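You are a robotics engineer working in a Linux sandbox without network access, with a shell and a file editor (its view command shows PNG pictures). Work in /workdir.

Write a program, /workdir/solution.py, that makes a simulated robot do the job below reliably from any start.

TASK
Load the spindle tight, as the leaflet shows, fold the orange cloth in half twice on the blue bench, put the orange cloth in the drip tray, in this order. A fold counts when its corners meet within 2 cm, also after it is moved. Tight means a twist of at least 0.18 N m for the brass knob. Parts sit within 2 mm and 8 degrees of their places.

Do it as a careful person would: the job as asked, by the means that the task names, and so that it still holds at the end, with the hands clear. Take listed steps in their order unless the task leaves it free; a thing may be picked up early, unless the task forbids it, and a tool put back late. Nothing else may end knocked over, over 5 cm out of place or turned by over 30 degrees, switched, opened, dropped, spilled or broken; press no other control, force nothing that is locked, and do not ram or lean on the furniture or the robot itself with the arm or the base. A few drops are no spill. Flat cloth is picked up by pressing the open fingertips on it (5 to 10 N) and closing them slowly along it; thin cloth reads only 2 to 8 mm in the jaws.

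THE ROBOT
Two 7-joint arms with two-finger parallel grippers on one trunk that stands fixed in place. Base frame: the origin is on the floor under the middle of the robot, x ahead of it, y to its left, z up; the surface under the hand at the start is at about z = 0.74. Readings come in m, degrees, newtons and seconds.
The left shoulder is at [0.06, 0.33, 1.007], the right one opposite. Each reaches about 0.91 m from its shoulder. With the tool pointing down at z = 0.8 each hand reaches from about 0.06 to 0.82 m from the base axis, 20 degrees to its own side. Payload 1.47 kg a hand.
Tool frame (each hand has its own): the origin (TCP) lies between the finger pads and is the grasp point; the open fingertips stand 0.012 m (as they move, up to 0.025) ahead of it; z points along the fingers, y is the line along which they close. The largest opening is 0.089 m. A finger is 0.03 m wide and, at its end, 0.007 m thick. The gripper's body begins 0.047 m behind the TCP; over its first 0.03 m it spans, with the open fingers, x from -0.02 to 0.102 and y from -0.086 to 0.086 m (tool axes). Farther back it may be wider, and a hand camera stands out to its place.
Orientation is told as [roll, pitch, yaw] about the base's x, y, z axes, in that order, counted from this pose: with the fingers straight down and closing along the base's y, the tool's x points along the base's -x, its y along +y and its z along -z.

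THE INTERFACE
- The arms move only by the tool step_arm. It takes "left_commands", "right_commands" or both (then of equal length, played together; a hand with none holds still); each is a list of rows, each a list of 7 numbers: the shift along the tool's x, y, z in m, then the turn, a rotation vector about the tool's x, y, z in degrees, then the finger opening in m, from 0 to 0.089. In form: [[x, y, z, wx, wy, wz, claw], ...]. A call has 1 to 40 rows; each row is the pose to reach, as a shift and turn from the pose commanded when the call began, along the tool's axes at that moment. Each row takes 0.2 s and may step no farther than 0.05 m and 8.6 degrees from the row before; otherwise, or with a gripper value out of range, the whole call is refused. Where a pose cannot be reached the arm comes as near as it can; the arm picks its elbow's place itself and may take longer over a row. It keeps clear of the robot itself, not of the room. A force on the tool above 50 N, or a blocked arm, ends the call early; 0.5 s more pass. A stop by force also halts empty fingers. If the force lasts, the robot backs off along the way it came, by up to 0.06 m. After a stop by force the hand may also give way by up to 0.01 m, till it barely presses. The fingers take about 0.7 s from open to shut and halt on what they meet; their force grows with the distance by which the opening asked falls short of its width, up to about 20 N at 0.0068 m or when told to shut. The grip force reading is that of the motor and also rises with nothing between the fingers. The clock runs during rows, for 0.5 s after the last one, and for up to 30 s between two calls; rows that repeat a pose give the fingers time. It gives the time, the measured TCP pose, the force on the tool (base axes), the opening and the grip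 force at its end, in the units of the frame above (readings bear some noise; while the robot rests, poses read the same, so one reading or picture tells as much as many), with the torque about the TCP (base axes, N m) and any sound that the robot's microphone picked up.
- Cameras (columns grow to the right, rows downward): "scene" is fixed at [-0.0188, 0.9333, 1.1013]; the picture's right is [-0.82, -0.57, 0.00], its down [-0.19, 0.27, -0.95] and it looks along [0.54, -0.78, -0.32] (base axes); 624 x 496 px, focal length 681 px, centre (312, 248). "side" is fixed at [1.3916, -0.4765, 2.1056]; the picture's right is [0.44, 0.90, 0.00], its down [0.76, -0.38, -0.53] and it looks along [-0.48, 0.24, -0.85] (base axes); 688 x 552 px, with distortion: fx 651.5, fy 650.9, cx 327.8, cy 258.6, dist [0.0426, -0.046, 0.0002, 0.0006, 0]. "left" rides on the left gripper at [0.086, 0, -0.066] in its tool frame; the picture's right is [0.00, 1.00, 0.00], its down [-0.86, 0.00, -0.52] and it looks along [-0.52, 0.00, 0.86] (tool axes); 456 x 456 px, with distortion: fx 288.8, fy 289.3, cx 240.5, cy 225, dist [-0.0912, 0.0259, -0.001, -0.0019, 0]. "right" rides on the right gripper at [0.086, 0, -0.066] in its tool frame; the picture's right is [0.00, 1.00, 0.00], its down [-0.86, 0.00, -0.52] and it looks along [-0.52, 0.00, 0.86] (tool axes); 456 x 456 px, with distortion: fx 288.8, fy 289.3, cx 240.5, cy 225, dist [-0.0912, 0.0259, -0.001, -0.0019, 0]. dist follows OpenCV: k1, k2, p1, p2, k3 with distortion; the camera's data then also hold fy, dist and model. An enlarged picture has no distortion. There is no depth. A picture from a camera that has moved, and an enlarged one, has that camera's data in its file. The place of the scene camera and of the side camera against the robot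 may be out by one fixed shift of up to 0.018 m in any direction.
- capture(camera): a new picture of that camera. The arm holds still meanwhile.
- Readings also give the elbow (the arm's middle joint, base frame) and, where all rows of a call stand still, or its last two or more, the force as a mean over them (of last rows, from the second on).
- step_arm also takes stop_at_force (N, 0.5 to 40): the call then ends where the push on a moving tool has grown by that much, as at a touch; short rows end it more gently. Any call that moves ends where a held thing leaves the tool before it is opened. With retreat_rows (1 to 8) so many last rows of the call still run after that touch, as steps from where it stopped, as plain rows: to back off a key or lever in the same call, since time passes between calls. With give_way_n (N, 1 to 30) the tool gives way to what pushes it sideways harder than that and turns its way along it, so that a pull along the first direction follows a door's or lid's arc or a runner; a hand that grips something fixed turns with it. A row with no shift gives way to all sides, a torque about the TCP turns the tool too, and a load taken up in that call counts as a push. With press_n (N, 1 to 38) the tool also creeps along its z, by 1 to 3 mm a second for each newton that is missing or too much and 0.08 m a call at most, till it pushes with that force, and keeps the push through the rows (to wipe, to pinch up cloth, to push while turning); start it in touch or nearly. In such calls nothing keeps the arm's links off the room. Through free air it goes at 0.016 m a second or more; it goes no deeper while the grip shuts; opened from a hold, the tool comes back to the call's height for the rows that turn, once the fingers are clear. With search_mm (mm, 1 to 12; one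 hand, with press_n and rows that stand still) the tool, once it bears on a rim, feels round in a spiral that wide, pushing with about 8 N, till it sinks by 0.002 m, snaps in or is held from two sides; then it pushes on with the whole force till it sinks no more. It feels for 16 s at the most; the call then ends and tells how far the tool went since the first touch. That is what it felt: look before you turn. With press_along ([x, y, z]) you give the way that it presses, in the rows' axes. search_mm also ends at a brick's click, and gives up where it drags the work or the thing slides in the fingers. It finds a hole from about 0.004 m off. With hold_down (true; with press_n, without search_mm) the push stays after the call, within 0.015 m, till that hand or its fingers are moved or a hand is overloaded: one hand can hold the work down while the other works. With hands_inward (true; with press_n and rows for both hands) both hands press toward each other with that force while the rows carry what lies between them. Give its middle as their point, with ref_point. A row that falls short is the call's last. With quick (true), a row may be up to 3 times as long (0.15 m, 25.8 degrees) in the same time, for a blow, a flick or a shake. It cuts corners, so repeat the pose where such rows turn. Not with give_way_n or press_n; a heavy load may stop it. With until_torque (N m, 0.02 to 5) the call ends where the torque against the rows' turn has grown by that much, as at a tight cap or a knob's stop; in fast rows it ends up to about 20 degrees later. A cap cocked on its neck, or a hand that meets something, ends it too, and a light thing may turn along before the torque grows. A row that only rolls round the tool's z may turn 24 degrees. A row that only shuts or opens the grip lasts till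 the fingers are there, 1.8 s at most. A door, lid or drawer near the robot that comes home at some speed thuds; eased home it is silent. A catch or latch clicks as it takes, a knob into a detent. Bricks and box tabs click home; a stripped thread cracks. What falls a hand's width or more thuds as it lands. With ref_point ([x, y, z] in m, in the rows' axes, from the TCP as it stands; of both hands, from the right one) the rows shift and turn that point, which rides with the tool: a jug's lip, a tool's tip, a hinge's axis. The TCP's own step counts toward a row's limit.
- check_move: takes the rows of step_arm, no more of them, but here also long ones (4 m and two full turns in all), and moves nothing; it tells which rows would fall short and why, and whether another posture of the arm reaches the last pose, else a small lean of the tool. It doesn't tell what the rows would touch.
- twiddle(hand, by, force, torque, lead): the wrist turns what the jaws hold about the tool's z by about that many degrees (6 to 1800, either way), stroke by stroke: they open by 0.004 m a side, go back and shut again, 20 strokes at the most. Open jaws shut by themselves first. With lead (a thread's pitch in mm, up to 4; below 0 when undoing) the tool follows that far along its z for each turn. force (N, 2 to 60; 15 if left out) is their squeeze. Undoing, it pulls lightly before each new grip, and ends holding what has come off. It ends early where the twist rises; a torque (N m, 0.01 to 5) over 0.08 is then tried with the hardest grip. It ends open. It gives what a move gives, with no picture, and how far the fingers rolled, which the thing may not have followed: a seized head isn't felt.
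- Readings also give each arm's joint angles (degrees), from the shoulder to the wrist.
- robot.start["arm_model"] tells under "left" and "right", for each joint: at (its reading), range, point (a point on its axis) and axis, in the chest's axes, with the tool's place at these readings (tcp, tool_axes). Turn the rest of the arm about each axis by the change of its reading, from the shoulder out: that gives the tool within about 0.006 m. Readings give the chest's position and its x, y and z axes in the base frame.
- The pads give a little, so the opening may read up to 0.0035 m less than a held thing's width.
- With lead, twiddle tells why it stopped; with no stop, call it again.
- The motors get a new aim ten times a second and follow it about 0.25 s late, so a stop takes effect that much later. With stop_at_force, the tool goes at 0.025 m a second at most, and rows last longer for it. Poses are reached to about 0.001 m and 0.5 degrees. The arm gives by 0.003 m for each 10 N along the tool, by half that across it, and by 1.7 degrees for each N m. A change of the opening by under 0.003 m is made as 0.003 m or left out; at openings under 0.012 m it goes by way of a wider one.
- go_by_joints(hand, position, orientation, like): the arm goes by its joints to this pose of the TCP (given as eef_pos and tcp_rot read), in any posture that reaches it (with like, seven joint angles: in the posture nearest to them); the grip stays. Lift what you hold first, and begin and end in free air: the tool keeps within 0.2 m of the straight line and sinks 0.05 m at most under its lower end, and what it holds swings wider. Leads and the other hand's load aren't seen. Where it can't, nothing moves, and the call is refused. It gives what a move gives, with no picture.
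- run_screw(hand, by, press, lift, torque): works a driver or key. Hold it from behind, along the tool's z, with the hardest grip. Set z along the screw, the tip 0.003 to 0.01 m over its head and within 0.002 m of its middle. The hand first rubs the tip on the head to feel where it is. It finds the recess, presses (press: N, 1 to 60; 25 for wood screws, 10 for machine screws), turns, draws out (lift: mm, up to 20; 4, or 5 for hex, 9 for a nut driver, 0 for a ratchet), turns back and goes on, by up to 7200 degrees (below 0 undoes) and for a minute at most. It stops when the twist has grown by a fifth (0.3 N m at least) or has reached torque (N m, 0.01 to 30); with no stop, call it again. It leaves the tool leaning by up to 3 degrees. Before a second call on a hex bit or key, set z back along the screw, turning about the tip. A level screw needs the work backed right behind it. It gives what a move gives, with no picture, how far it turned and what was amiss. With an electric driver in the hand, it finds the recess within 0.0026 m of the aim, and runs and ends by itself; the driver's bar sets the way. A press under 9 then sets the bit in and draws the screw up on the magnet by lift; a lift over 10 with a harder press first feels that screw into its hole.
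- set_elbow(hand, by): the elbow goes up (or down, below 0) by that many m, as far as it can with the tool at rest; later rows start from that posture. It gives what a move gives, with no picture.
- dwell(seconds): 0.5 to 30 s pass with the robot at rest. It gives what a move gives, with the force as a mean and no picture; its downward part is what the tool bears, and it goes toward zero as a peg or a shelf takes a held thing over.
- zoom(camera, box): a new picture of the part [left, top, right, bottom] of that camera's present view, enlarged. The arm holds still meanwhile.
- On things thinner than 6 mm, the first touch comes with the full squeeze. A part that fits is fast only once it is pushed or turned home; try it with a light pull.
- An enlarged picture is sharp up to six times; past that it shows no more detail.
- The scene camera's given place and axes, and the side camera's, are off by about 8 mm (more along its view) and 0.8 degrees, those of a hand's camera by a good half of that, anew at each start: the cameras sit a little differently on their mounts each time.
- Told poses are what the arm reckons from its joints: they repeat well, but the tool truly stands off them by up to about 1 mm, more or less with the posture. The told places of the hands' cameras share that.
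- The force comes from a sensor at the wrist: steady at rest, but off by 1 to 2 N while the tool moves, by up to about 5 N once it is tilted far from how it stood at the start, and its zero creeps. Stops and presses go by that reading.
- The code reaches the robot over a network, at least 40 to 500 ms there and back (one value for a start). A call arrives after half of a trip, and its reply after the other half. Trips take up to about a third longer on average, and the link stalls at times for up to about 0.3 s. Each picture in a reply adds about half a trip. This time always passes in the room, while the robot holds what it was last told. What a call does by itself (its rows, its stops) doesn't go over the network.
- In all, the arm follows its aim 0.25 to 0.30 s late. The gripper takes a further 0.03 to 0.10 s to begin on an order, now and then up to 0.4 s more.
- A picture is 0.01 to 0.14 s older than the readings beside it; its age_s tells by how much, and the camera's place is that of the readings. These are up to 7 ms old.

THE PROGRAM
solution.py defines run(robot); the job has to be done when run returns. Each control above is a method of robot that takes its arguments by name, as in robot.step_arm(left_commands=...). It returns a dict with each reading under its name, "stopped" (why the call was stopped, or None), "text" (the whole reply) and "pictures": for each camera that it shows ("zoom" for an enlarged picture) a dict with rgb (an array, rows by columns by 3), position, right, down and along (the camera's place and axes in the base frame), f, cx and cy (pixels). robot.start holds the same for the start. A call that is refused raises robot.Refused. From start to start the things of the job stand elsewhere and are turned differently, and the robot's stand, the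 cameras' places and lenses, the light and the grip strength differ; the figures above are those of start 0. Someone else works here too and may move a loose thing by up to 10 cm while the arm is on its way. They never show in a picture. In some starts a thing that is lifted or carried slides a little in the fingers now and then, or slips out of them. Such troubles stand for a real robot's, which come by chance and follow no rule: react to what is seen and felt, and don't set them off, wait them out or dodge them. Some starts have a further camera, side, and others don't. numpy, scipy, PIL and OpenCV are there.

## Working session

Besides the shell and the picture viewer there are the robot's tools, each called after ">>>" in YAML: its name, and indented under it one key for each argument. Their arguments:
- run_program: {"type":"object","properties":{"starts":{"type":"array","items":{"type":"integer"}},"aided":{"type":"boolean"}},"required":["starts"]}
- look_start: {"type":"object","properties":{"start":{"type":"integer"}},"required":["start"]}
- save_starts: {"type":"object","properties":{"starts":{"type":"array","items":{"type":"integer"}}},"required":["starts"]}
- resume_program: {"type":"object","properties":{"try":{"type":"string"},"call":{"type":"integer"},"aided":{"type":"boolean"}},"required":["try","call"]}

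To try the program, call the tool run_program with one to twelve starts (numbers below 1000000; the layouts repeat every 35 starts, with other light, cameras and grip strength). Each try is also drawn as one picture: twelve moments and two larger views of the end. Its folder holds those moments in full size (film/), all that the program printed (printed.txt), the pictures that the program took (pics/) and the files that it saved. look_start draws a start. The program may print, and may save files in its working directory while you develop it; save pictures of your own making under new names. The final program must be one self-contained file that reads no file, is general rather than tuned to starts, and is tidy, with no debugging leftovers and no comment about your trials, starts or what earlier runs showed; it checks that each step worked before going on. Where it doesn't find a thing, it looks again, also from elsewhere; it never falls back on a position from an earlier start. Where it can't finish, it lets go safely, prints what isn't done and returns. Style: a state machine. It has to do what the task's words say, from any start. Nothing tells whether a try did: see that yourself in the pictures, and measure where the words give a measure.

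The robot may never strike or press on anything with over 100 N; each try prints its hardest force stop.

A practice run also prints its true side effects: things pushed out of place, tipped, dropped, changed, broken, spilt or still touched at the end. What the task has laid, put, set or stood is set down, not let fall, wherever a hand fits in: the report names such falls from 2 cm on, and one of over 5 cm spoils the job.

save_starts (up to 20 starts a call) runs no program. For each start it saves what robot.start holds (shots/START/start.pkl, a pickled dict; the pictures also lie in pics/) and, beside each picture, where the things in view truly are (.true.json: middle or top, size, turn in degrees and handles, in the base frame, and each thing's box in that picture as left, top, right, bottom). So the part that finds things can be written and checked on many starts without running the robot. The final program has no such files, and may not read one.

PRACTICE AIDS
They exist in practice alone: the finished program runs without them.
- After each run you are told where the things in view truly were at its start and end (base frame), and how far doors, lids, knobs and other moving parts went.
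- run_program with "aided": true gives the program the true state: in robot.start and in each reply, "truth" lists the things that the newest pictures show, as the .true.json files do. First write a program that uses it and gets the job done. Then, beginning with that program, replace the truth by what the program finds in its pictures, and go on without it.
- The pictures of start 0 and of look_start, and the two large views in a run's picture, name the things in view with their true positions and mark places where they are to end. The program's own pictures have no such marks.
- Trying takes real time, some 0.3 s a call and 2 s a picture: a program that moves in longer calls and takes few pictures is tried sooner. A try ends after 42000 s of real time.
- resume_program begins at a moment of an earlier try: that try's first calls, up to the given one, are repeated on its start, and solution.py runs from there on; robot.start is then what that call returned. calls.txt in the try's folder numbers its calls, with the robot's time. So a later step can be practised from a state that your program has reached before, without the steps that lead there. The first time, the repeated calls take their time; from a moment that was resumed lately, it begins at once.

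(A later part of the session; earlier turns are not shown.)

```bash
cd /workdir && cat src/b_view.py
```

```text
# ---------------------------------------------------------------------------------------------
# Pictures
# ---------------------------------------------------------------------------------------------

class View:
    """A picture with its camera; `fix` is the mount's error (shift, turn) in the camera's axes."""

    def __init__(self, picture, fix):
        self.picture = picture
        told = np.array([picture['right'], picture['down'], picture['along']], float).T
        self.centre = picture['position'] + told @ fix[:3]
        self.axes = told @ Rotation.from_rotvec(fix[3:]).as_matrix()
        self.focal = np.array([picture['f'], picture.get('fy', picture['f'])])
        self.middle = np.array([picture['cx'], picture['cy']])
        self.bend = np.array(picture.get('dist', np.zeros(5)), float)

    def pixels(self, points):
        local = (points - self.centre) @ self.axes
        x, y = np.moveaxis(np.clip(local[..., :2] / np.maximum(local[..., 2:], 1e-6), -3, 3), -1, 0)
        k1, k2, p1, p2, k3 = self.bend
        r2 = x * x + y * y
        radial = 1 + r2 * (k1 + r2 * (k2 + r2 * k3))
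        bent = np.stack([x * radial + 2 * p1 * x * y + p2 * (r2 + 2 * x * x),
                         y * radial + 2 * p2 * x * y + p1 * (r2 + 2 * y * y)], -1)
        return (bent * self.focal + self.middle).astype(np.float32)

    def sample(self, image, points, outside=0.0):
        """The image's values at a two-dimensional array of points."""
        return cv2.remap(image, self.pixels(points), None, cv2.INTER_LINEAR, borderValue=outside)

    def sight_line(self, point):
        return point + np.linspace(0, 1, 100)[:, None] * (self.centre - point)

    @cached_property
    def shade(self):
        return np.log(cv2.GaussianBlur(self.picture['rgb'].astype(np.float32), (0, 0), 0.7) + 8)

    @cached_property
    def tints(self):
        """Blueness, greenness and lightness, each counted from the bench's."""
        red, green, blue = np.moveaxis(self.shade, -1, 0)
        tints = np.dstack([blue - red, green - red, (red + green + blue) / 3])
        lit = tints[tints[..., 2] >= min(np.log(45), np.median(tints[..., 2]))]
        bench = np.median(lit[lit[:, 0] > np.percentile(lit[:, 0], 90) - 0.12], axis=0)
        return np.moveaxis(tints - np.maximum(bench, np.float32([0.17, 0.1, 0])), -1, 0)

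    @cached_property
    def bluish(self):
        """Whatever has the bench's hue, however dark."""
        blue, green, _ = self.tints
        return np.clip((blue + 0.22) / 0.12, 0, 1) * (green < 0.15 + blue / 2)

    @cached_property
    def bench(self):
        return self.bluish * (self.tints[2] > -0.7)

    @cached_property
    def cloth(self):
        blue, green, light = self.tints
        size = int(self.focal[0] * 0.006 / (self.centre[2] - BENCH)) * 2 + 1
        orange = ((blue < -0.7) & (green < -0.42) & (light > -1.0)).astype(np.float32)
        return cv2.morphologyEx(orange, cv2.MORPH_OPEN, np.ones((size, size), np.uint8))

    @cached_property
    def brass(self):
        blue, green, _ = self.tints
        return ((blue < -0.55) & (green > -0.42)).astype(np.float32)

    @cached_property
    def clutter(self):
        """Whatever is neither bench nor cloth."""
        return 1 - np.maximum(self.bench, cv2.dilate(self.cloth, np.ones((3, 3), np.uint8)))


class Eyes:
    """The hand cameras."""

    def __init__(self, arms):
        self.arms = arms
        self.fix = {hand: np.zeros(6) for hand in (LEFT, RIGHT)}

    def look(self, hand):
        return View(self.arms.call('capture', camera=hand)['pictures'][hand], self.fix[hand])

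    def close_up(self, hand, point, size):
        """An enlarged picture of what lies within `size` of the point."""
        lens, axes = self.arms.robot.start['pictures'][hand], self.arms.axes(hand)
        sin, cos = np.sin(np.radians(CAMERA_TILT)), np.cos(np.radians(CAMERA_TILT))
        local = np.array([[0, 1, 0], [-cos, 0, -sin], [-sin, 0, cos]]) @ (
            axes.T @ (point - self.arms.point(hand)) - CAMERA_PLACE)
        middle = local[:2] / local[2] * lens['f'] + [lens['cx'], lens['cy']]
        half = min(lens['f'] * size / local[2], 220)
        middle = np.clip(middle, half, np.array(lens['rgb'].shape[1::-1]) - half)
        box = [int(round(value)) for value in (*(middle - half), *(middle + half))]
        return View(self.arms.call('zoom', camera=hand, box=box)['pictures']['zoom'], self.fix[hand])

    def calibrate(self, hand, sightings):
        """Fits the mount's error to (view, point) sightings of one point; returns that point."""
        def misfit(guess):
            terms = [guess[:3] / 0.008, guess[3:6] / 0.008]
            for view, point in sightings:
                fixed = View(view.picture, guess[:6])
                ray = fixed.axes @ view.axes.T @ (point - view.centre)
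                seen = fixed.centre + ray * (point[2] - fixed.centre[2]) / ray[2]
                terms.append((seen[:2] - guess[6:]) / 0.0004)
            return np.concatenate(terms)

        fit = least_squares(misfit, np.r_[self.fix[hand], sightings[-1][1][:2]], x_scale=0.001)
        note('calibration misfit', np.abs(fit.fun).max())
        if np.abs(fit.fun).max() > 4:
            raise Trouble('the sightings do not agree')
        self.fix[hand] = fit.x[:6]
        return at(fit.x[6:], BENCH)
```

```bash
cd /workdir && cat src/c_vision.py
```

```text
# ---------------------------------------------------------------------------------------------
# Finding round things
# ---------------------------------------------------------------------------------------------

def grid(middle, half, step, yaw=0.0):
    """A level square of points; its first index runs along the heading `yaw`."""
    ticks = np.arange(-round(half / step), round(half / step) + 1) * step
    return middle + ticks[:, None, None] * direction(yaw) + ticks[:, None] * direction(yaw + 90)


def band(inner, outer):
    """Weights that average over a ring of so many cells, and each cell's bearing from its middle."""
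    ticks = np.arange(-int(outer + 1), int(outer + 1) + 1)
    cells = np.add.outer(ticks, 1j * ticks)
    weights = np.clip(np.minimum(np.abs(cells) - inner, outer - np.abs(cells)) + 0.5, 0, 1)
    return weights / weights.sum(), np.angle(cells)


def peak(score):
    return np.unravel_index(score.argmax(), score.shape)


def footprints(view, kind, points, step):
    """How well a standing thing of this kind at each point would fill its outline, and no more."""
    solid = np.minimum(*(view.sample(view.clutter, points + UP * share * kind.height, 0.5)
                         for share in (0.4, 1.0)))
    radius, gap = kind.radius / step, 0.001 / step
    whole, rim, round_it = (cv2.filter2D(solid, -1, band(inner, outer)[0]) for inner, outer in (
        (-1, radius - gap), (radius - 4 * gap, radius - gap), (radius + 1.5 * gap, radius + 4.5 * gap)))
    return np.minimum(whole, rim) - round_it


def trace_ring(view, centre, radius, reach=0.001):
    """The points of the sharpest edge near a level circle."""
    rays = np.array([direction(angle) for angle in range(0, 360, 5)])
    offsets = np.linspace(-reach, reach, 33)
    colours = np.exp(view.sample(view.shade, centre + rays[:, None] * (radius + offsets)[:, None]))
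    steep = np.linalg.norm(np.gradient(colours, axis=1), axis=2)
    best = steep.max(1)
    weights = np.maximum(steep - 0.6 * best[:, None], 1e-9)
    edge = centre + rays * (radius + weights @ offsets / weights.sum(1))[:, None]
    return edge[best >= 0.3 * np.median(best)]


def find_rings(view, radii, centre, reach):
    """The middle of level concentric edges within `reach` of `centre`, and how clear they are."""
    step = 0.0003 + 0.005 * radii[-1]
    points = grid(centre, radii[-1] + reach + 4 * step, step)
    along, across = np.gradient(cv2.GaussianBlur(view.sample(view.shade, points), (0, 0), 1), axis=(0, 1))
    edges = ((along + 1j * across) ** 2).mean(-1)       # squared, so either polarity counts
    edges /= np.abs(edges) + 0.02 ** 2
    score = 0
    for radius in radii:
        weights, bearing = band(radius / step - 1, radius / step + 1)
        score += (cv2.filter2D(edges.real, -1, weights * np.cos(2 * bearing))
                  + cv2.filter2D(edges.imag, -1, weights * np.sin(2 * bearing))) / len(radii)
    score[np.linalg.norm(points - centre, axis=2) > reach] = 0
    centre = points[peak(score)]
    edge = [trace_ring(view, centre, radius)[:, :2] for radius in radii]
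    fit = least_squares(lambda x: np.concatenate([np.hypot(*(ring - x[:2]).T) - radius * x[2]
                                                  for ring, radius in zip(edge, radii)]),
                        [*centre[:2], 1.0], loss='soft_l1', f_scale=1e-4, x_scale=[1e-3, 1e-3, 0.1])
    return at(fit.x, centre[2]), score.max()


def find_standing(view, kind, guess, reach=0.012):
    """The thing of this kind that stands on one of its ends near `guess`, or None."""
    def is_brass(centre):
        return view.sample(view.brass, grid(centre, 0.008, 0.0005)).mean() > 0.2

    top = at(guess, BENCH + kind.height)
    if kind is KNOB:
        neck, score = find_rings(view, (SPACER.rings[0], KNOB_NECK_RADIUS), top, reach + 0.005)
        if score > SPACER.clarity:
            return Thing(kind, neck, -UP) if is_brass(neck) else None
    centre, score = find_rings(view, kind.rings, top, reach)
    if score > kind.clarity and (kind in (DISC, KNOB) or not is_brass(centre)):
        return Thing(kind, centre)
    return None


def silhouette(view, thing, points, step):
    """The cells of the grid `points` that a lying thing hides."""
    kind, turn = thing.kind, np.linspace(0, 2 * np.pi, 32)[:, None]
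    side = unit(np.cross(UP, thing.axis))
    rim = np.cos(turn) * side + np.sin(turn) * np.cross(thing.axis, side)
    neck = KNOB_NECK_HEIGHT if kind is KNOB else 0.0
    mask = np.zeros(points.shape[:2], np.uint8)
    for radius, ends in ((kind.radius, (neck, kind.height)), (KNOB_NECK_RADIUS, (0.0, neck))):
        rays = np.vstack([thing.centre + thing.axis * (end - kind.height / 2) + radius * rim
                          for end in ends]) - view.centre
        cast = view.centre + rays * (points[0, 0, 2] - view.centre[2]) / rays[:, 2:]
        cells = np.round((cast - points[0, 0])[:, 1::-1] / step * 16).astype(np.int32)
        cv2.fillConvexPoly(mask, cv2.convexHull(cells), 1, shift=4)
    return mask


def find_lying(view, kinds, guess, reach=0.012, axis=None):
    """The thing of one of these kinds that lies near `guess`, roughly along `axis` if given, or None."""
    step, fits = 0.0004, []
    for kind in kinds:
        if axis is None:
            ways = product(range(0, 360 if kind is KNOB else 180, 5), {0.0, KNOB_SLOPE * (kind is KNOB)})
        else:
            ways = product(heading(axis) + np.arange(-15, 16, 5), [KNOB_SLOPE * (axis[2] > 0)])
        middle, half = at(guess, BENCH + kind.radius), 1.7 * kind.radius + 0.004
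        points = grid(middle, half, step)
        solid = view.sample(view.clutter if kind in STATORS else np.minimum(view.clutter, 1 - view.bluish),
                            grid(middle, half + reach, step), 0.5)
        for yaw, slope in ways:
            way = unit(direction(yaw) + UP * slope)
            mask = silhouette(view, Thing(kind, guess, way), points, step)
            inner = mask - cv2.erode(mask, None, iterations=4)
            outer = cv2.dilate(mask, None, iterations=4) - mask
            weights = (mask / mask.sum() + inner / inner.sum()) / 2 - outer / outer.sum()
            score = cv2.matchTemplate(solid, weights.astype(np.float32), cv2.TM_CCORR)
            shift = (np.array(peak(score)) - (len(score) - 1) / 2) * step
            fits.append((score.max(), Thing(kind, guess + at(shift, 0), way)))
    score, thing = max(fits, key=lambda fit: fit[0])
    return thing if score > (0.6 if axis is None else 0.5) else None


def identify(view, guess):
    """The thing that a close-up shows near `guess`, or None."""
    points, fits = grid(guess, 0.055, 0.0006), []
    for kind in KINDS:
        score = footprints(view, kind, points, 0.0006)
        score[np.linalg.norm(points - guess, axis=2) > 0.012] = 0
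        fits.append((score.max(), kind, points[peak(score)]))
    for score, kind, place in sorted(fits, key=lambda fit: -fit[0]):
        thing = find_standing(view, kind, place, 0.005) if score > 0.35 else None
        if thing:
            return thing
    return find_lying(view, set(STACK), guess)


def way_from_cloth(view, thing):
    """The level way out from cloth that lies beside a thing or over it, or None."""
    reach = thing.kind.radius + 0.018
    points = grid(thing.centre, reach, 0.002)
    offsets = (thing.centre - points)[view.sample(view.cloth, points) > 0.5]
    offsets = offsets[np.linalg.norm(offsets, axis=1) < reach]
    return direction(heading(offsets.mean(0))) if len(offsets) > 10 else None


def find_spots(view, middle, half):
    """The places within `half` of `middle` where something round seems to be, the clearest first."""
    points, spots = grid(middle, half, 0.002), []
    scores = np.array([footprints(view, kind, points, 0.002) for kind in KINDS])
    while scores.max() > 0.48:
        which, *cell = peak(scores)
        spots.append(points[tuple(cell)])
        for score, kind in zip(scores, KINDS):
            score[np.linalg.norm(points - spots[-1], axis=2) < KINDS[which].radius + 0.8 * kind.radius] = 0
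    return spots


# ---------------------------------------------------------------------------------------------
# Finding the leaflet, the cloth and the tray
# ---------------------------------------------------------------------------------------------

class Leaflet(NamedTuple):
    """The middle of the leaflet's front edge on the bench, and the level way that it leans."""
    place: np.ndarray
    yaw: float

    def distance(self, points):
        side, depth, height = np.array([direction(self.yaw + 90), direction(self.yaw), UP]) @ (
            points - self.place).T
        lean = np.radians(LEAFLET_LEAN)
        return np.max([height * np.sin(lean) - depth * np.cos(lean), depth - LEAFLET_DEPTH,
                       np.abs(side) - LEAFLET_WIDTH / 2, height - LEAFLET_HEIGHT], axis=0).min()


def best_turned(score_of, middle, half, step, yaws):
    """The score, place and yaw of the highest peak of `score_of` over turned grids."""
    fits = []
    for yaw in yaws:
        points = grid(middle, half, step, yaw)
        score = score_of(points)
        fits.append((score.max(), points[peak(score)], yaw))
    return max(fits, key=lambda fit: fit[0])


def find_leaflet(view, middle):
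    """Looks for a long straight edge with the bench before it and white paper behind it."""
    paper, step = view.clutter * (view.tints[2] > -0.1), 0.003

    def score_of(points):
        edge = np.roll(view.sample(paper, points), -1, 0) * np.roll(view.sample(view.bench, points), 1, 0)
        return cv2.blur(edge, (round(LEAFLET_WIDTH / step), 1), borderType=cv2.BORDER_CONSTANT)

    score, place, yaw = best_turned(score_of, middle, 0.36, step, np.arange(-40.0, 41.0))
    return Leaflet(place, yaw) if score > 0.35 else None


def find_tray(view, middle):
    """Looks for a square of the tray's size with bench all round it; returns its middle and yaw."""
    step = 0.003
    inner, gap, outer = (2 * round((TRAY_SIDE + more) / step / 2) + 1 for more in (-0.004, 0.008, 0.04))

    def score_of(points):
        bench = view.sample(view.bench, points)
        round_it = (cv2.boxFilter(bench, -1, (outer, outer), normalize=False)
                    - cv2.boxFilter(bench, -1, (gap, gap), normalize=False)) / (outer ** 2 - gap ** 2)
        return cv2.blur(view.sample(1 - view.bench, points), (inner, inner)) ** 3 * round_it

    score, place, yaw = best_turned(score_of, at(middle, BENCH + TRAY_HEIGHT), 0.33, step,
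                                    np.arange(-45.0, 45.0, 1.5))
    return (at(place, BENCH), yaw) if score > 0.65 else None


class Cloth(NamedTuple):
    """The rectangle that the cloth covers; `yaw` is the heading of its length, roughly ahead."""
    middle: np.ndarray
    yaw: float
    length: float
    width: float

    @property
    def ahead(self):
        return direction(self.yaw)

    @property
    def left(self):
        return direction(self.yaw + 90)

    def measures(self, length, width, slack=0.03):
        """Whether it covers these shares of its side."""
        excess = np.array([self.length - length * CLOTH_SIDE, self.width - width * CLOTH_SIDE])
        return -0.02 < excess.min() and excess.max() < slack


def find_cloth(view, middle, thickness=0.002):
    """The cloth within sight, or None."""
    step = 0.0015
    points = grid(at(middle, BENCH + thickness), 0.42, step)
    mask = (view.sample(view.cloth, points) > 0.5).astype(np.uint8)
    outlines = cv2.findContours(mask, cv2.RETR_EXTERNAL, cv2.CHAIN_APPROX_NONE)[0]
    outline = max(outlines, key=cv2.contourArea, default=None)
    if outline is None or cv2.contourArea(outline) * step ** 2 < 0.004:
        return None
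    edge = points[outline[:, 0, 1], outline[:, 0, 0]]
    yaw = (45 - cv2.minAreaRect(outline)[2]) % 90 - 45
    axes = np.array([direction(yaw), direction(yaw + 90), UP])
    low, high = np.percentile(edge @ axes.T, [8, 92], axis=0)
    return Cloth(at((low + high) / 2 @ axes, BENCH), yaw, *(high - low + step)[:2])


def cloth_across(view, point, yaw):
    """The middle and the length of the cloth along the line through a point."""
    step = 0.001
    points = grid(at(point, BENCH + 0.002), 0.18, step, yaw)[:, 170:191]
    cover = view.sample(view.cloth, points)
    return at(np.tensordot(cover, points) / max(cover.sum(), 1.0), BENCH), cover.mean(1).sum() * step


def cloth_has_moved(before, now, margin, arch):
    """Whether the cloth's edges differ by over `margin` between two views; it may stand `arch` high."""
    step = 0.003
    points = grid(at(now.centre, BENCH + 0.002), 0.21, step)
    block = np.ones((2 * round(margin / step) + 1,) * 2, np.uint8)
    changed = sum((cv2.erode(before.sample(was, points), block)
                   * now.sample(has, points) * now.sample(has, points + UP * arch)).sum()
                  for was, has in ((before.bench, now.cloth), (before.cloth, now.bench)))
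    note('changed cm2', changed * step ** 2 * 1e4) if changed > 10 else None
    return changed * step ** 2 > 0.001
```

```bash
cd /workdir && sed -n 1,370p src/d_job.py
```

```text
# ---------------------------------------------------------------------------------------------
# The job
# ---------------------------------------------------------------------------------------------

# Where the left hand looks from: the point under its gaze, its lean and its turn from the shoulder.
OUTLOOKS = (((0.56, 0.25), -31, 180), ((0.36, 0.25), -12, 180), ((0.62, 0.02), -31, 180),
            ((0.52, 0.44), -22, 180), ((0.36, 0.34), -31, 100), ((0.36, -0.02), -12, 180),
            ((0.36, 0.18), -31, 260), ((0.56, -0.22), -31, 180))
MOST_SETBACKS = 10                  # in a row, with no progress between them
INSETS = (0.015, 0.011, 0.02, 0.024)    # where to try in turn to pinch two layers at their loose edges
CARRYING_STEP = 0.022               # per row
GAP = 0.016                         # how much wider than a part the fingers open round it
YAWS = np.arange(0.0, 360.0, 10.0)
RAISING_LEAN = -58.0                # tips a fallen part up far enough for it to settle on its foot
HOLDING_LEAN = -64.0                # keeps the hand on the spindle's foot under the other hand
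LOW_REACH = 0.46                    # a hand that leans so far gets no nearer to its shoulder


class Job:
    """A state machine: each state does one step, checks it and returns the next state."""

    def __init__(self, robot):
        self.arms = Arms(robot)
        self.eyes = Eyes(self.arms)
        self.calibrated = False
        self.views, self.loose, self.spindle, self.leaflet = [], [], None, None
        self.held, self.loaded, self.tight = None, 0, False
        self.cloth = Cloth(np.array([0.48, -0.07, BENCH]), 0.0, CLOTH_SIDE, CLOTH_SIDE)
        self.folds, self.stowed, self.setbacks = 0, False, 0

    def run(self):
        state, best = self.wake, (0, False, 0)
        while state:
            try:
                state = state()
            except (Trouble, ValueError) as trouble:
                print(f'{state.__name__}: {trouble}')
                state = self.recover
            progress = (self.loaded, self.tight, self.folds)
            if progress > best:
                self.setbacks, best = 0, progress
            if state == self.recover:
                self.setbacks += 1
                state = self.recover if self.setbacks <= MOST_SETBACKS else self.give_up

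    def next_step(self):
        if not self.calibrated:
            return self.calibrate
        if self.held:
            return self.put_down
        if self.loaded < len(STACK):
            return self.feel_stack if STACK[self.loaded] in self.missing() else self.fetch
        return self.hold_base

    def recover(self):
        self.free_hands()
        if self.held and self.views:
            return self.put_down
        return self.inspect_cloth if self.tight else self.survey

    def give_up(self):
        for step in (self.free_hands, lambda: self.held and self.survey(), lambda: self.held and self.put_down()):
            try:
                step()
            except Trouble as trouble:
                print(f'letting go: {trouble}')
        missing = [(self.tight, 'the spindle is not loaded tight'),
                   (self.folds == 2, 'the cloth is not folded twice'),
                   (self.stowed, 'the cloth is not in the drip tray')]
        print('Not done: ' + '; '.join(text for done, text in missing if not done) + '.')

    # ----- moving about -----

    @property
    def stack_top(self):
        return BENCH + DISC.height + sum(kind.height for kind in STACK[:self.loaded])

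    @property
    def headroom(self):
        """The height at which the fingertips travel; a part is carried no higher than it has to be."""
        return TRAVEL - 0.012 if self.held else TRAVEL + 0.012 * (self.loaded == len(STACK))

    def stack_distance(self, points):
        posts, top = [(0.005, SHAFT_TIP)], BENCH
        for kind in (DISC, *STACK[:self.loaded]):
            top += kind.height
            posts.append((kind.radius, top))
        apart = np.hypot(*(points - self.spindle.place)[:, :2].T)
        return min(np.maximum(apart - radius, points[:, 2] - top).min() for radius, top in posts)

    def clearance(self, pose, but=None):
        """The least distance between the hand and the things round it."""
        points = pose.outline()
        posts = [(thing.place, thing.kind.radius + 0.004 * (not thing.stands), BENCH + thing.height)
                 for thing in self.loose if thing is not but]
        posts += [(shoulder, 0.07, 1.1) for shoulder in self.arms.shoulder.values()]
        gaps = [np.maximum(np.hypot(*(points - place)[:, :2].T) - radius, points[:, 2] - top).min()
                for place, radius, top in posts]
        if self.spindle and self.spindle is not but:
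            gaps.append(self.stack_distance(points))
        return min(gaps + ([self.leaflet.distance(points)] if self.leaflet else []))

    def within_reach(self, hand, pose):
        return self.arms.reaches(hand, pose) and self.arms.reaches(hand, self.above(pose))

    def has_room(self, pose, but):
        return self.within_reach(LEFT, pose) and self.clearance(pose, but) > 0.004

    def choose(self, poses, but=None, room=0.02):
        """The left hand's pose with the most room; after a setback, one from another side if it can."""
        def merit(pose):
            return (min(self.clearance(pose, but), room) - 2e-4 * abs(pose.lean)
                    - 1e-5 * abs(pose.yaw - liked) - 0.03 * np.linalg.norm(pose.point - aim.point))

        aim = self.arms.aim[LEFT]
        liked = self.arms.wound(LEFT, aim._replace(yaw=aim.yaw + 100 * self.setbacks)).yaw
        best = max((self.arms.wound(LEFT, pose) for pose in poses if self.within_reach(LEFT, pose)),
                   key=merit, default=None)
        if best is None or self.clearance(best, but) < 0:
            raise Trouble('there is no room for the hand')
        return best

    @staticmethod
    def above(pose, height=TRAVEL):
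        tips = pose.point + pose.axes[:, 2] * finger_reach(pose.width)
        return pose.moved(UP * max(0.0, height - tips[2]))

    def travel(self, hand, goal):
        """Lifts the hand clear of everything and takes it over its goal."""
        self.arms.take_reading(hand)
        start, end = (self.above(pose, self.headroom) for pose in (self.arms.aim[hand], self.arms.wound(hand, goal)))
        way = [self.arms.drawn_in(hand, start.toward(end, share)).opened(end.width) for share in (0.2, 0.4, 0.6, 0.8)]
        self.arms.go(hand, start, *way, end, step=CARRYING_STEP if self.held and hand == LEFT else 0.04)

    def carry_low(self, goal):
        """Takes the left hand over its goal by the lowest way that is clear."""
        def room(way):
            return min(0.012, *(self.clearance(way[0].toward(way[1], share)) for share in np.linspace(0, 1, 16)))

        ways = [(self.above(self.arms.aim[LEFT], height), self.above(goal, height))
                for height in np.linspace(BENCH + 0.05, TRAVEL + 0.012, 9)]
        self.arms.go(LEFT, *max(ways, key=room), step=CARRYING_STEP)

    def park(self, hand):
        return Pose(self.arms.shoulder[hand] + [0.26, 0.12 * SIDE[hand], 0.05], 180.0, 0.0,
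                    self.arms.aim[hand].width)

    def come_in_low(self, pose):
        """Swings the right hand into the posture that holds it nearly level, above and short of a pose."""
        room = np.linalg.norm((pose.point - self.arms.shoulder[RIGHT])[:2]) - LOW_REACH
        self.arms.swing(RIGHT, pose.moved(UP * 0.2 + direction(pose.yaw) * np.clip(room, 0.0, 0.15)), wrist=-55)

    def leave_low(self):
        """Takes the load off the nearly level right hand, draws it back and swings it upright."""
        arms = self.arms
        for _ in range(6):
            arms.move(RIGHT, arms.aim[RIGHT].moved(UP * 0.007), step=0.004, hold=2)
            if arms.lift_force(RIGHT) < 2.5:
                break
        arms.take_reading(RIGHT)
        pose, back = arms.aim[RIGHT], direction(arms.aim[RIGHT].yaw)
        arms.go(RIGHT, pose.moved(UP * 0.008), pose.moved(UP * 0.015 + back * 0.05), step=0.012)
        room = np.linalg.norm((pose.point - arms.shoulder[RIGHT])[:2]) - LOW_REACH
        arms.go(RIGHT, pose.moved(UP * 0.2 + back * np.clip(room, 0.0, 0.08)))
        arms.swing(RIGHT, self.park(RIGHT))

    def free_hands(self):
        """Lifts both hands into free air. A part stays in the fingers, anything else is let go."""
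        arms = self.arms
        if self.held and not self.grips(self.held.width):
            self.held = None
        for hand in (LEFT, RIGHT):
            arms.take_reading(hand)
            if not (hand == LEFT and self.held):
                arms.grip(hand, min(arms.width(hand) + 0.016, 0.089))
            if hand == RIGHT and arms.aim[hand].lean < -45:
                self.leave_low()
            else:
                arms.move(hand, self.above(arms.aim[hand], TRAVEL + 0.012), step=0.02)
        arms.call('set_elbow', hand=LEFT, by=0.3)
        self.travel(RIGHT, self.park(RIGHT))

    # ----- finding things -----

    def wake(self):
        for hand in (RIGHT, LEFT):
            self.arms.swing(hand, self.park(hand))
        return self.survey

    def overlook(self, hand, point, lean=-CAMERA_TILT, turn=180):
        """A picture of the surroundings of a point, from high above it."""
        yaw = self.arms.azimuth(hand, point) + turn
        sight = np.array([-np.sin(np.radians(CAMERA_TILT)), 0.0, np.cos(np.radians(CAMERA_TILT))])
        pose = Pose.placing(CAMERA_PLACE + 0.43 * sight, at(point, BENCH), yaw, lean,
                            self.arms.aim[hand].width if self.held else 0.089)
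        for back in sorted(np.arange(-0.1, 0.3, 0.02), key=abs):
            if self.arms.reaches(hand, pose.moved(direction(yaw) * back)):
                self.travel(hand, pose.moved(direction(yaw) * back))
                return self.eyes.look(hand)
        raise Trouble('that place is out of sight')

    def missing(self):
        """The kinds of the parts that should lie loose on the bench and have not been seen."""
        kinds = list(STACK[self.loaded + bool(self.held):])
        for thing in self.loose:
            if thing.kind in kinds:
                kinds.remove(thing.kind)
        return kinds

    def is_new(self, view, spot, spindle_seen):
        """Whether a spot is open to the eye and not taken by a known thing."""
        sight = view.sight_line(spot + UP * 0.01)
        return not (cdist(sight[:85], self.arms.aim[LEFT].outline()).min() < 0.009
                    or self.leaflet and self.leaflet.distance(sight) < 0.002
                    or spindle_seen and self.stack_distance(sight) < 0.002
                    or any(np.linalg.norm(thing.place - spot) < thing.kind.radius + 0.008
                           for thing in self.loose))

    def survey(self):
        """Looks the bench over, from further places for as long as something is missing."""
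        self.views, self.loose, spindle_seen = [], [], False
        for point, lean, turn in OUTLOOKS:
            view = self.overlook(LEFT, point, lean, turn)
            self.views.append(view)
            if len(self.views) == 1 or not self.leaflet:
                self.leaflet = find_leaflet(view, np.array([0.68, 0.23, BENCH])) or self.leaflet
            spots = find_spots(view, at(point, BENCH), 0.36)
            if self.spindle and not spindle_seen:
                spots.insert(0, self.spindle.place)
            for spot in spots:
                if self.is_new(view, spot, spindle_seen) and (self.missing() or not spindle_seen):
                    close_up = self.eyes.close_up(LEFT, spot + UP * 0.01, 0.055)
                    thing = identify(close_up, spot)
                    if thing and thing.kind is DISC:
                        self.spindle, spindle_seen = thing, True
                        self.loose = [part for part in self.loose if self.stack_distance(
                            view.sight_line(part.centre)) > 0]
                    elif thing and thing.kind in self.missing():
                        thing.way_from_cloth = way_from_cloth(close_up, thing)
                        self.loose.append(thing)
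            if spindle_seen and self.leaflet and not self.missing():
                return self.next_step()
        if not (spindle_seen and self.leaflet):
            raise Trouble('the spindle or its leaflet is nowhere to be seen')
        return self.next_step()

    def spot(self, thing, reach=0.012):
        """Looks closely at a thing and brings its place up to date."""
        view = self.eyes.close_up(LEFT, thing.centre, thing.kind.radius + reach + 0.015)
        found = (find_lying(view, [thing.kind], thing.place, reach, thing.axis) if thing.lies
                 else find_standing(view, thing.kind, thing.place, reach))
        if not found or found.stands != thing.stands:
            self.views = []
            raise Trouble(f'the {thing.kind.name} is not where it was')
        thing.place, thing.axis = found.place, found.axis
        return view

    def calibrate(self):
        """Finds how the left camera sits by taking it round a stator, high up and low down."""
        def poses(thing, height, stations):
            azimuth = self.arms.azimuth(LEFT, thing.place)
            round_it = [Pose.tips(at(thing.place, height) + direction(azimuth + 90) * aside,
                                  azimuth + turn, 0.0, 0.03) for turn, aside in stations]
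            return [pose for pose in round_it if self.within_reach(LEFT, pose)
                    and min(self.clearance(pose), self.clearance(self.above(pose))) > 0.02]

        def rounds(thing):
            return (poses(thing, TRAVEL, ((70, 0.0), (180, -0.06), (180, 0.06), (290, 0.0))),
                    poses(thing, BENCH + 0.055, ((290, 0.0), (180, 0.0), (70, 0.0))))

        stators = [thing for thing in self.loose if thing.kind in STATORS and thing.stands]
        stator = max(stators, default=None, key=lambda thing: sum(map(len, rounds(thing))) - abs(
            np.linalg.norm(thing.place - self.arms.shoulder[LEFT]) - 0.52))
        if not stator or len(rounds(stator)[0]) < 3:
            raise Trouble('no stator stands free enough to set the camera by')
        sightings = []
        for which in (0, 1):
            for pose in rounds(stator)[which]:
                self.travel(LEFT, pose)
                self.arms.go(LEFT, self.arms.wound(LEFT, pose), hold=2)
                sightings.append((self.spot(stator, 0.025), stator.place + UP * stator.height))
            stator.place = self.eyes.calibrate(LEFT, sightings)
        self.calibrated = True
        return self.survey

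    # ----- loading the spindle -----

    def grips(self, width):
        return abs(self.arms.width(LEFT) - width) < 0.004

    def check_hold(self):
        if not self.grips(self.held.width):
            raise Trouble(f'the {self.held.kind.name} has left the fingers')

    def foot(self):
        return self.arms.point(LEFT) + self.arms.axes(LEFT) @ self.held.foot

    def leans(self, part):
        """The leans at which to take a standing part. Leaning lets the shaft pass beside the palm."""
        def can_plumb(point, but):
            width = 2 * part.kind.radius
            return any(self.has_room(Pose.tips(point, yaw, 0.0, width), but) for yaw in YAWS)

        if part.kind is KNOB:
            return [0.0] if can_plumb(part.centre, part) or part.place[2] > BENCH else [22.0]
        high_enough = self.stack_top > SHAFT_TIP - 0.07
        return [0.0, 22.0] if high_enough and can_plumb(at(self.spindle.place, self.stack_top), self.spindle) else [22.0]

    def grasps(self, part):
        """The poses that take a part to load it or, if it has fallen over, to stand it up."""
        kind, width = part.kind, 2 * part.kind.radius
        reach = finger_reach(width)
        if part.stands:
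            return [Pose.placing([0.0, 0.0, reach],
                                 part.place + UP * (0.011 if kind is KNOB else 0.0068 if lean else 0.003),
                                 yaw, lean, width + GAP) for yaw, lean in product(YAWS, self.leans(part))]
        if kind is KNOB:
            head = at(part.place + part.axis * KNOB_NECK_HEIGHT / 2, BENCH + kind.radius)
            return [Pose.placing([-0.003, 0.0, reach - 0.005], head, yaw, 18.0, width + GAP)
                    for yaw in ([heading(part.axis) + 180] if part.lies else YAWS)]
        return [Pose.placing([-0.007, 0.0, reach - 0.005], part.centre, heading(part.axis) + turn, 0.0,
                             width + GAP) for turn in (0, 180)]

    @staticmethod
    def makeshift_grasps(part):
        """Other poses that grip a lying part, good only for carrying it to a freer place."""
        kind, yaw, width = part.kind, heading(part.axis), 2 * part.kind.radius
        middle = at(part.place + part.axis * KNOB_NECK_HEIGHT / 2 * (kind is KNOB), BENCH + 0.003)
        across = [Pose.tips(middle, yaw + turn, lean, width).opened(width + GAP)
                  for turn, lean in product((0, 180), (0.0, 22.0, -22.0, -40.0))]
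        by_ends = [Pose.placing([offset, 0.0, finger_reach(kind.height) - depth], part.centre, yaw + turn,
                                lean, kind.height + GAP) for turn in (90, 270)
                   for offset, depth, lean in ((-0.013, 0.005, 0.0), (0.013, 0.005, 0.0), (0.0, 0.001, 22.0))]
        return across if part.axis[2] else across + by_ends

    def fetch(self):
        """Picks up the next part. One that has fallen over is to be stood up, or first moved clear."""
        arms, kind = self.arms, STACK[self.loaded]
        options = [thing for thing in self.loose if thing.kind is kind]
        if not options:
            raise Trouble(f'the {kind.name} is nowhere to be seen')
        part = min(options, key=lambda thing: (thing.stands, np.linalg.norm(thing.place - self.spindle.place)))
        makeshift = part.lies and not any(self.has_room(pose, part) for pose in self.grasps(part))
        grasps, out = self.makeshift_grasps if makeshift else self.grasps, part.way_from_cloth
        sidelong = [pose for pose in grasps(part) if out is not None and abs(direction(pose.yaw) @ out) > 0.97
                    and self.has_room(pose.moved(out * 0.03), part) and self.within_reach(LEFT, pose)]
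        grasp = self.choose(sidelong or grasps(part), but=part)
        self.travel(LEFT, grasp)
        for height in (0.025, 0.01):
            self.spot(part)
            grasp = min((arms.wound(LEFT, pose) for pose in grasps(part)),
                        key=lambda pose: abs(pose.yaw - grasp.yaw) + abs(pose.lean - grasp.lean)
                        + np.linalg.norm(pose.point - grasp.point))
            arms.settle(LEFT, self.above(grasp, BENCH + part.height + height))
        if sidelong:
            # Coming in from the side, the fingers push the cloth's edge away and do not clamp it.
            beside = grasp.moved(out * 0.03 - UP * 0.001)
            arms.go(LEFT, self.above(beside, BENCH + part.height + 0.01), beside,
                    beside.moved(-out * 0.04), step=0.008)
        if not self.seize(part, grasp, makeshift):
            raise Trouble(f'the fingers missed the {kind.name}')
        self.loose.remove(part)
        return self.lift_off if self.held.fit_to_load else self.put_down

    def seize(self, part, grasp, makeshift=False):
        """Goes down round a part and shuts the fingers; tells whether they hold it."""
        arms, kind, width = self.arms, part.kind, grasp.width - GAP
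        if arms.move(LEFT, grasp, stop_at_force=6):
```

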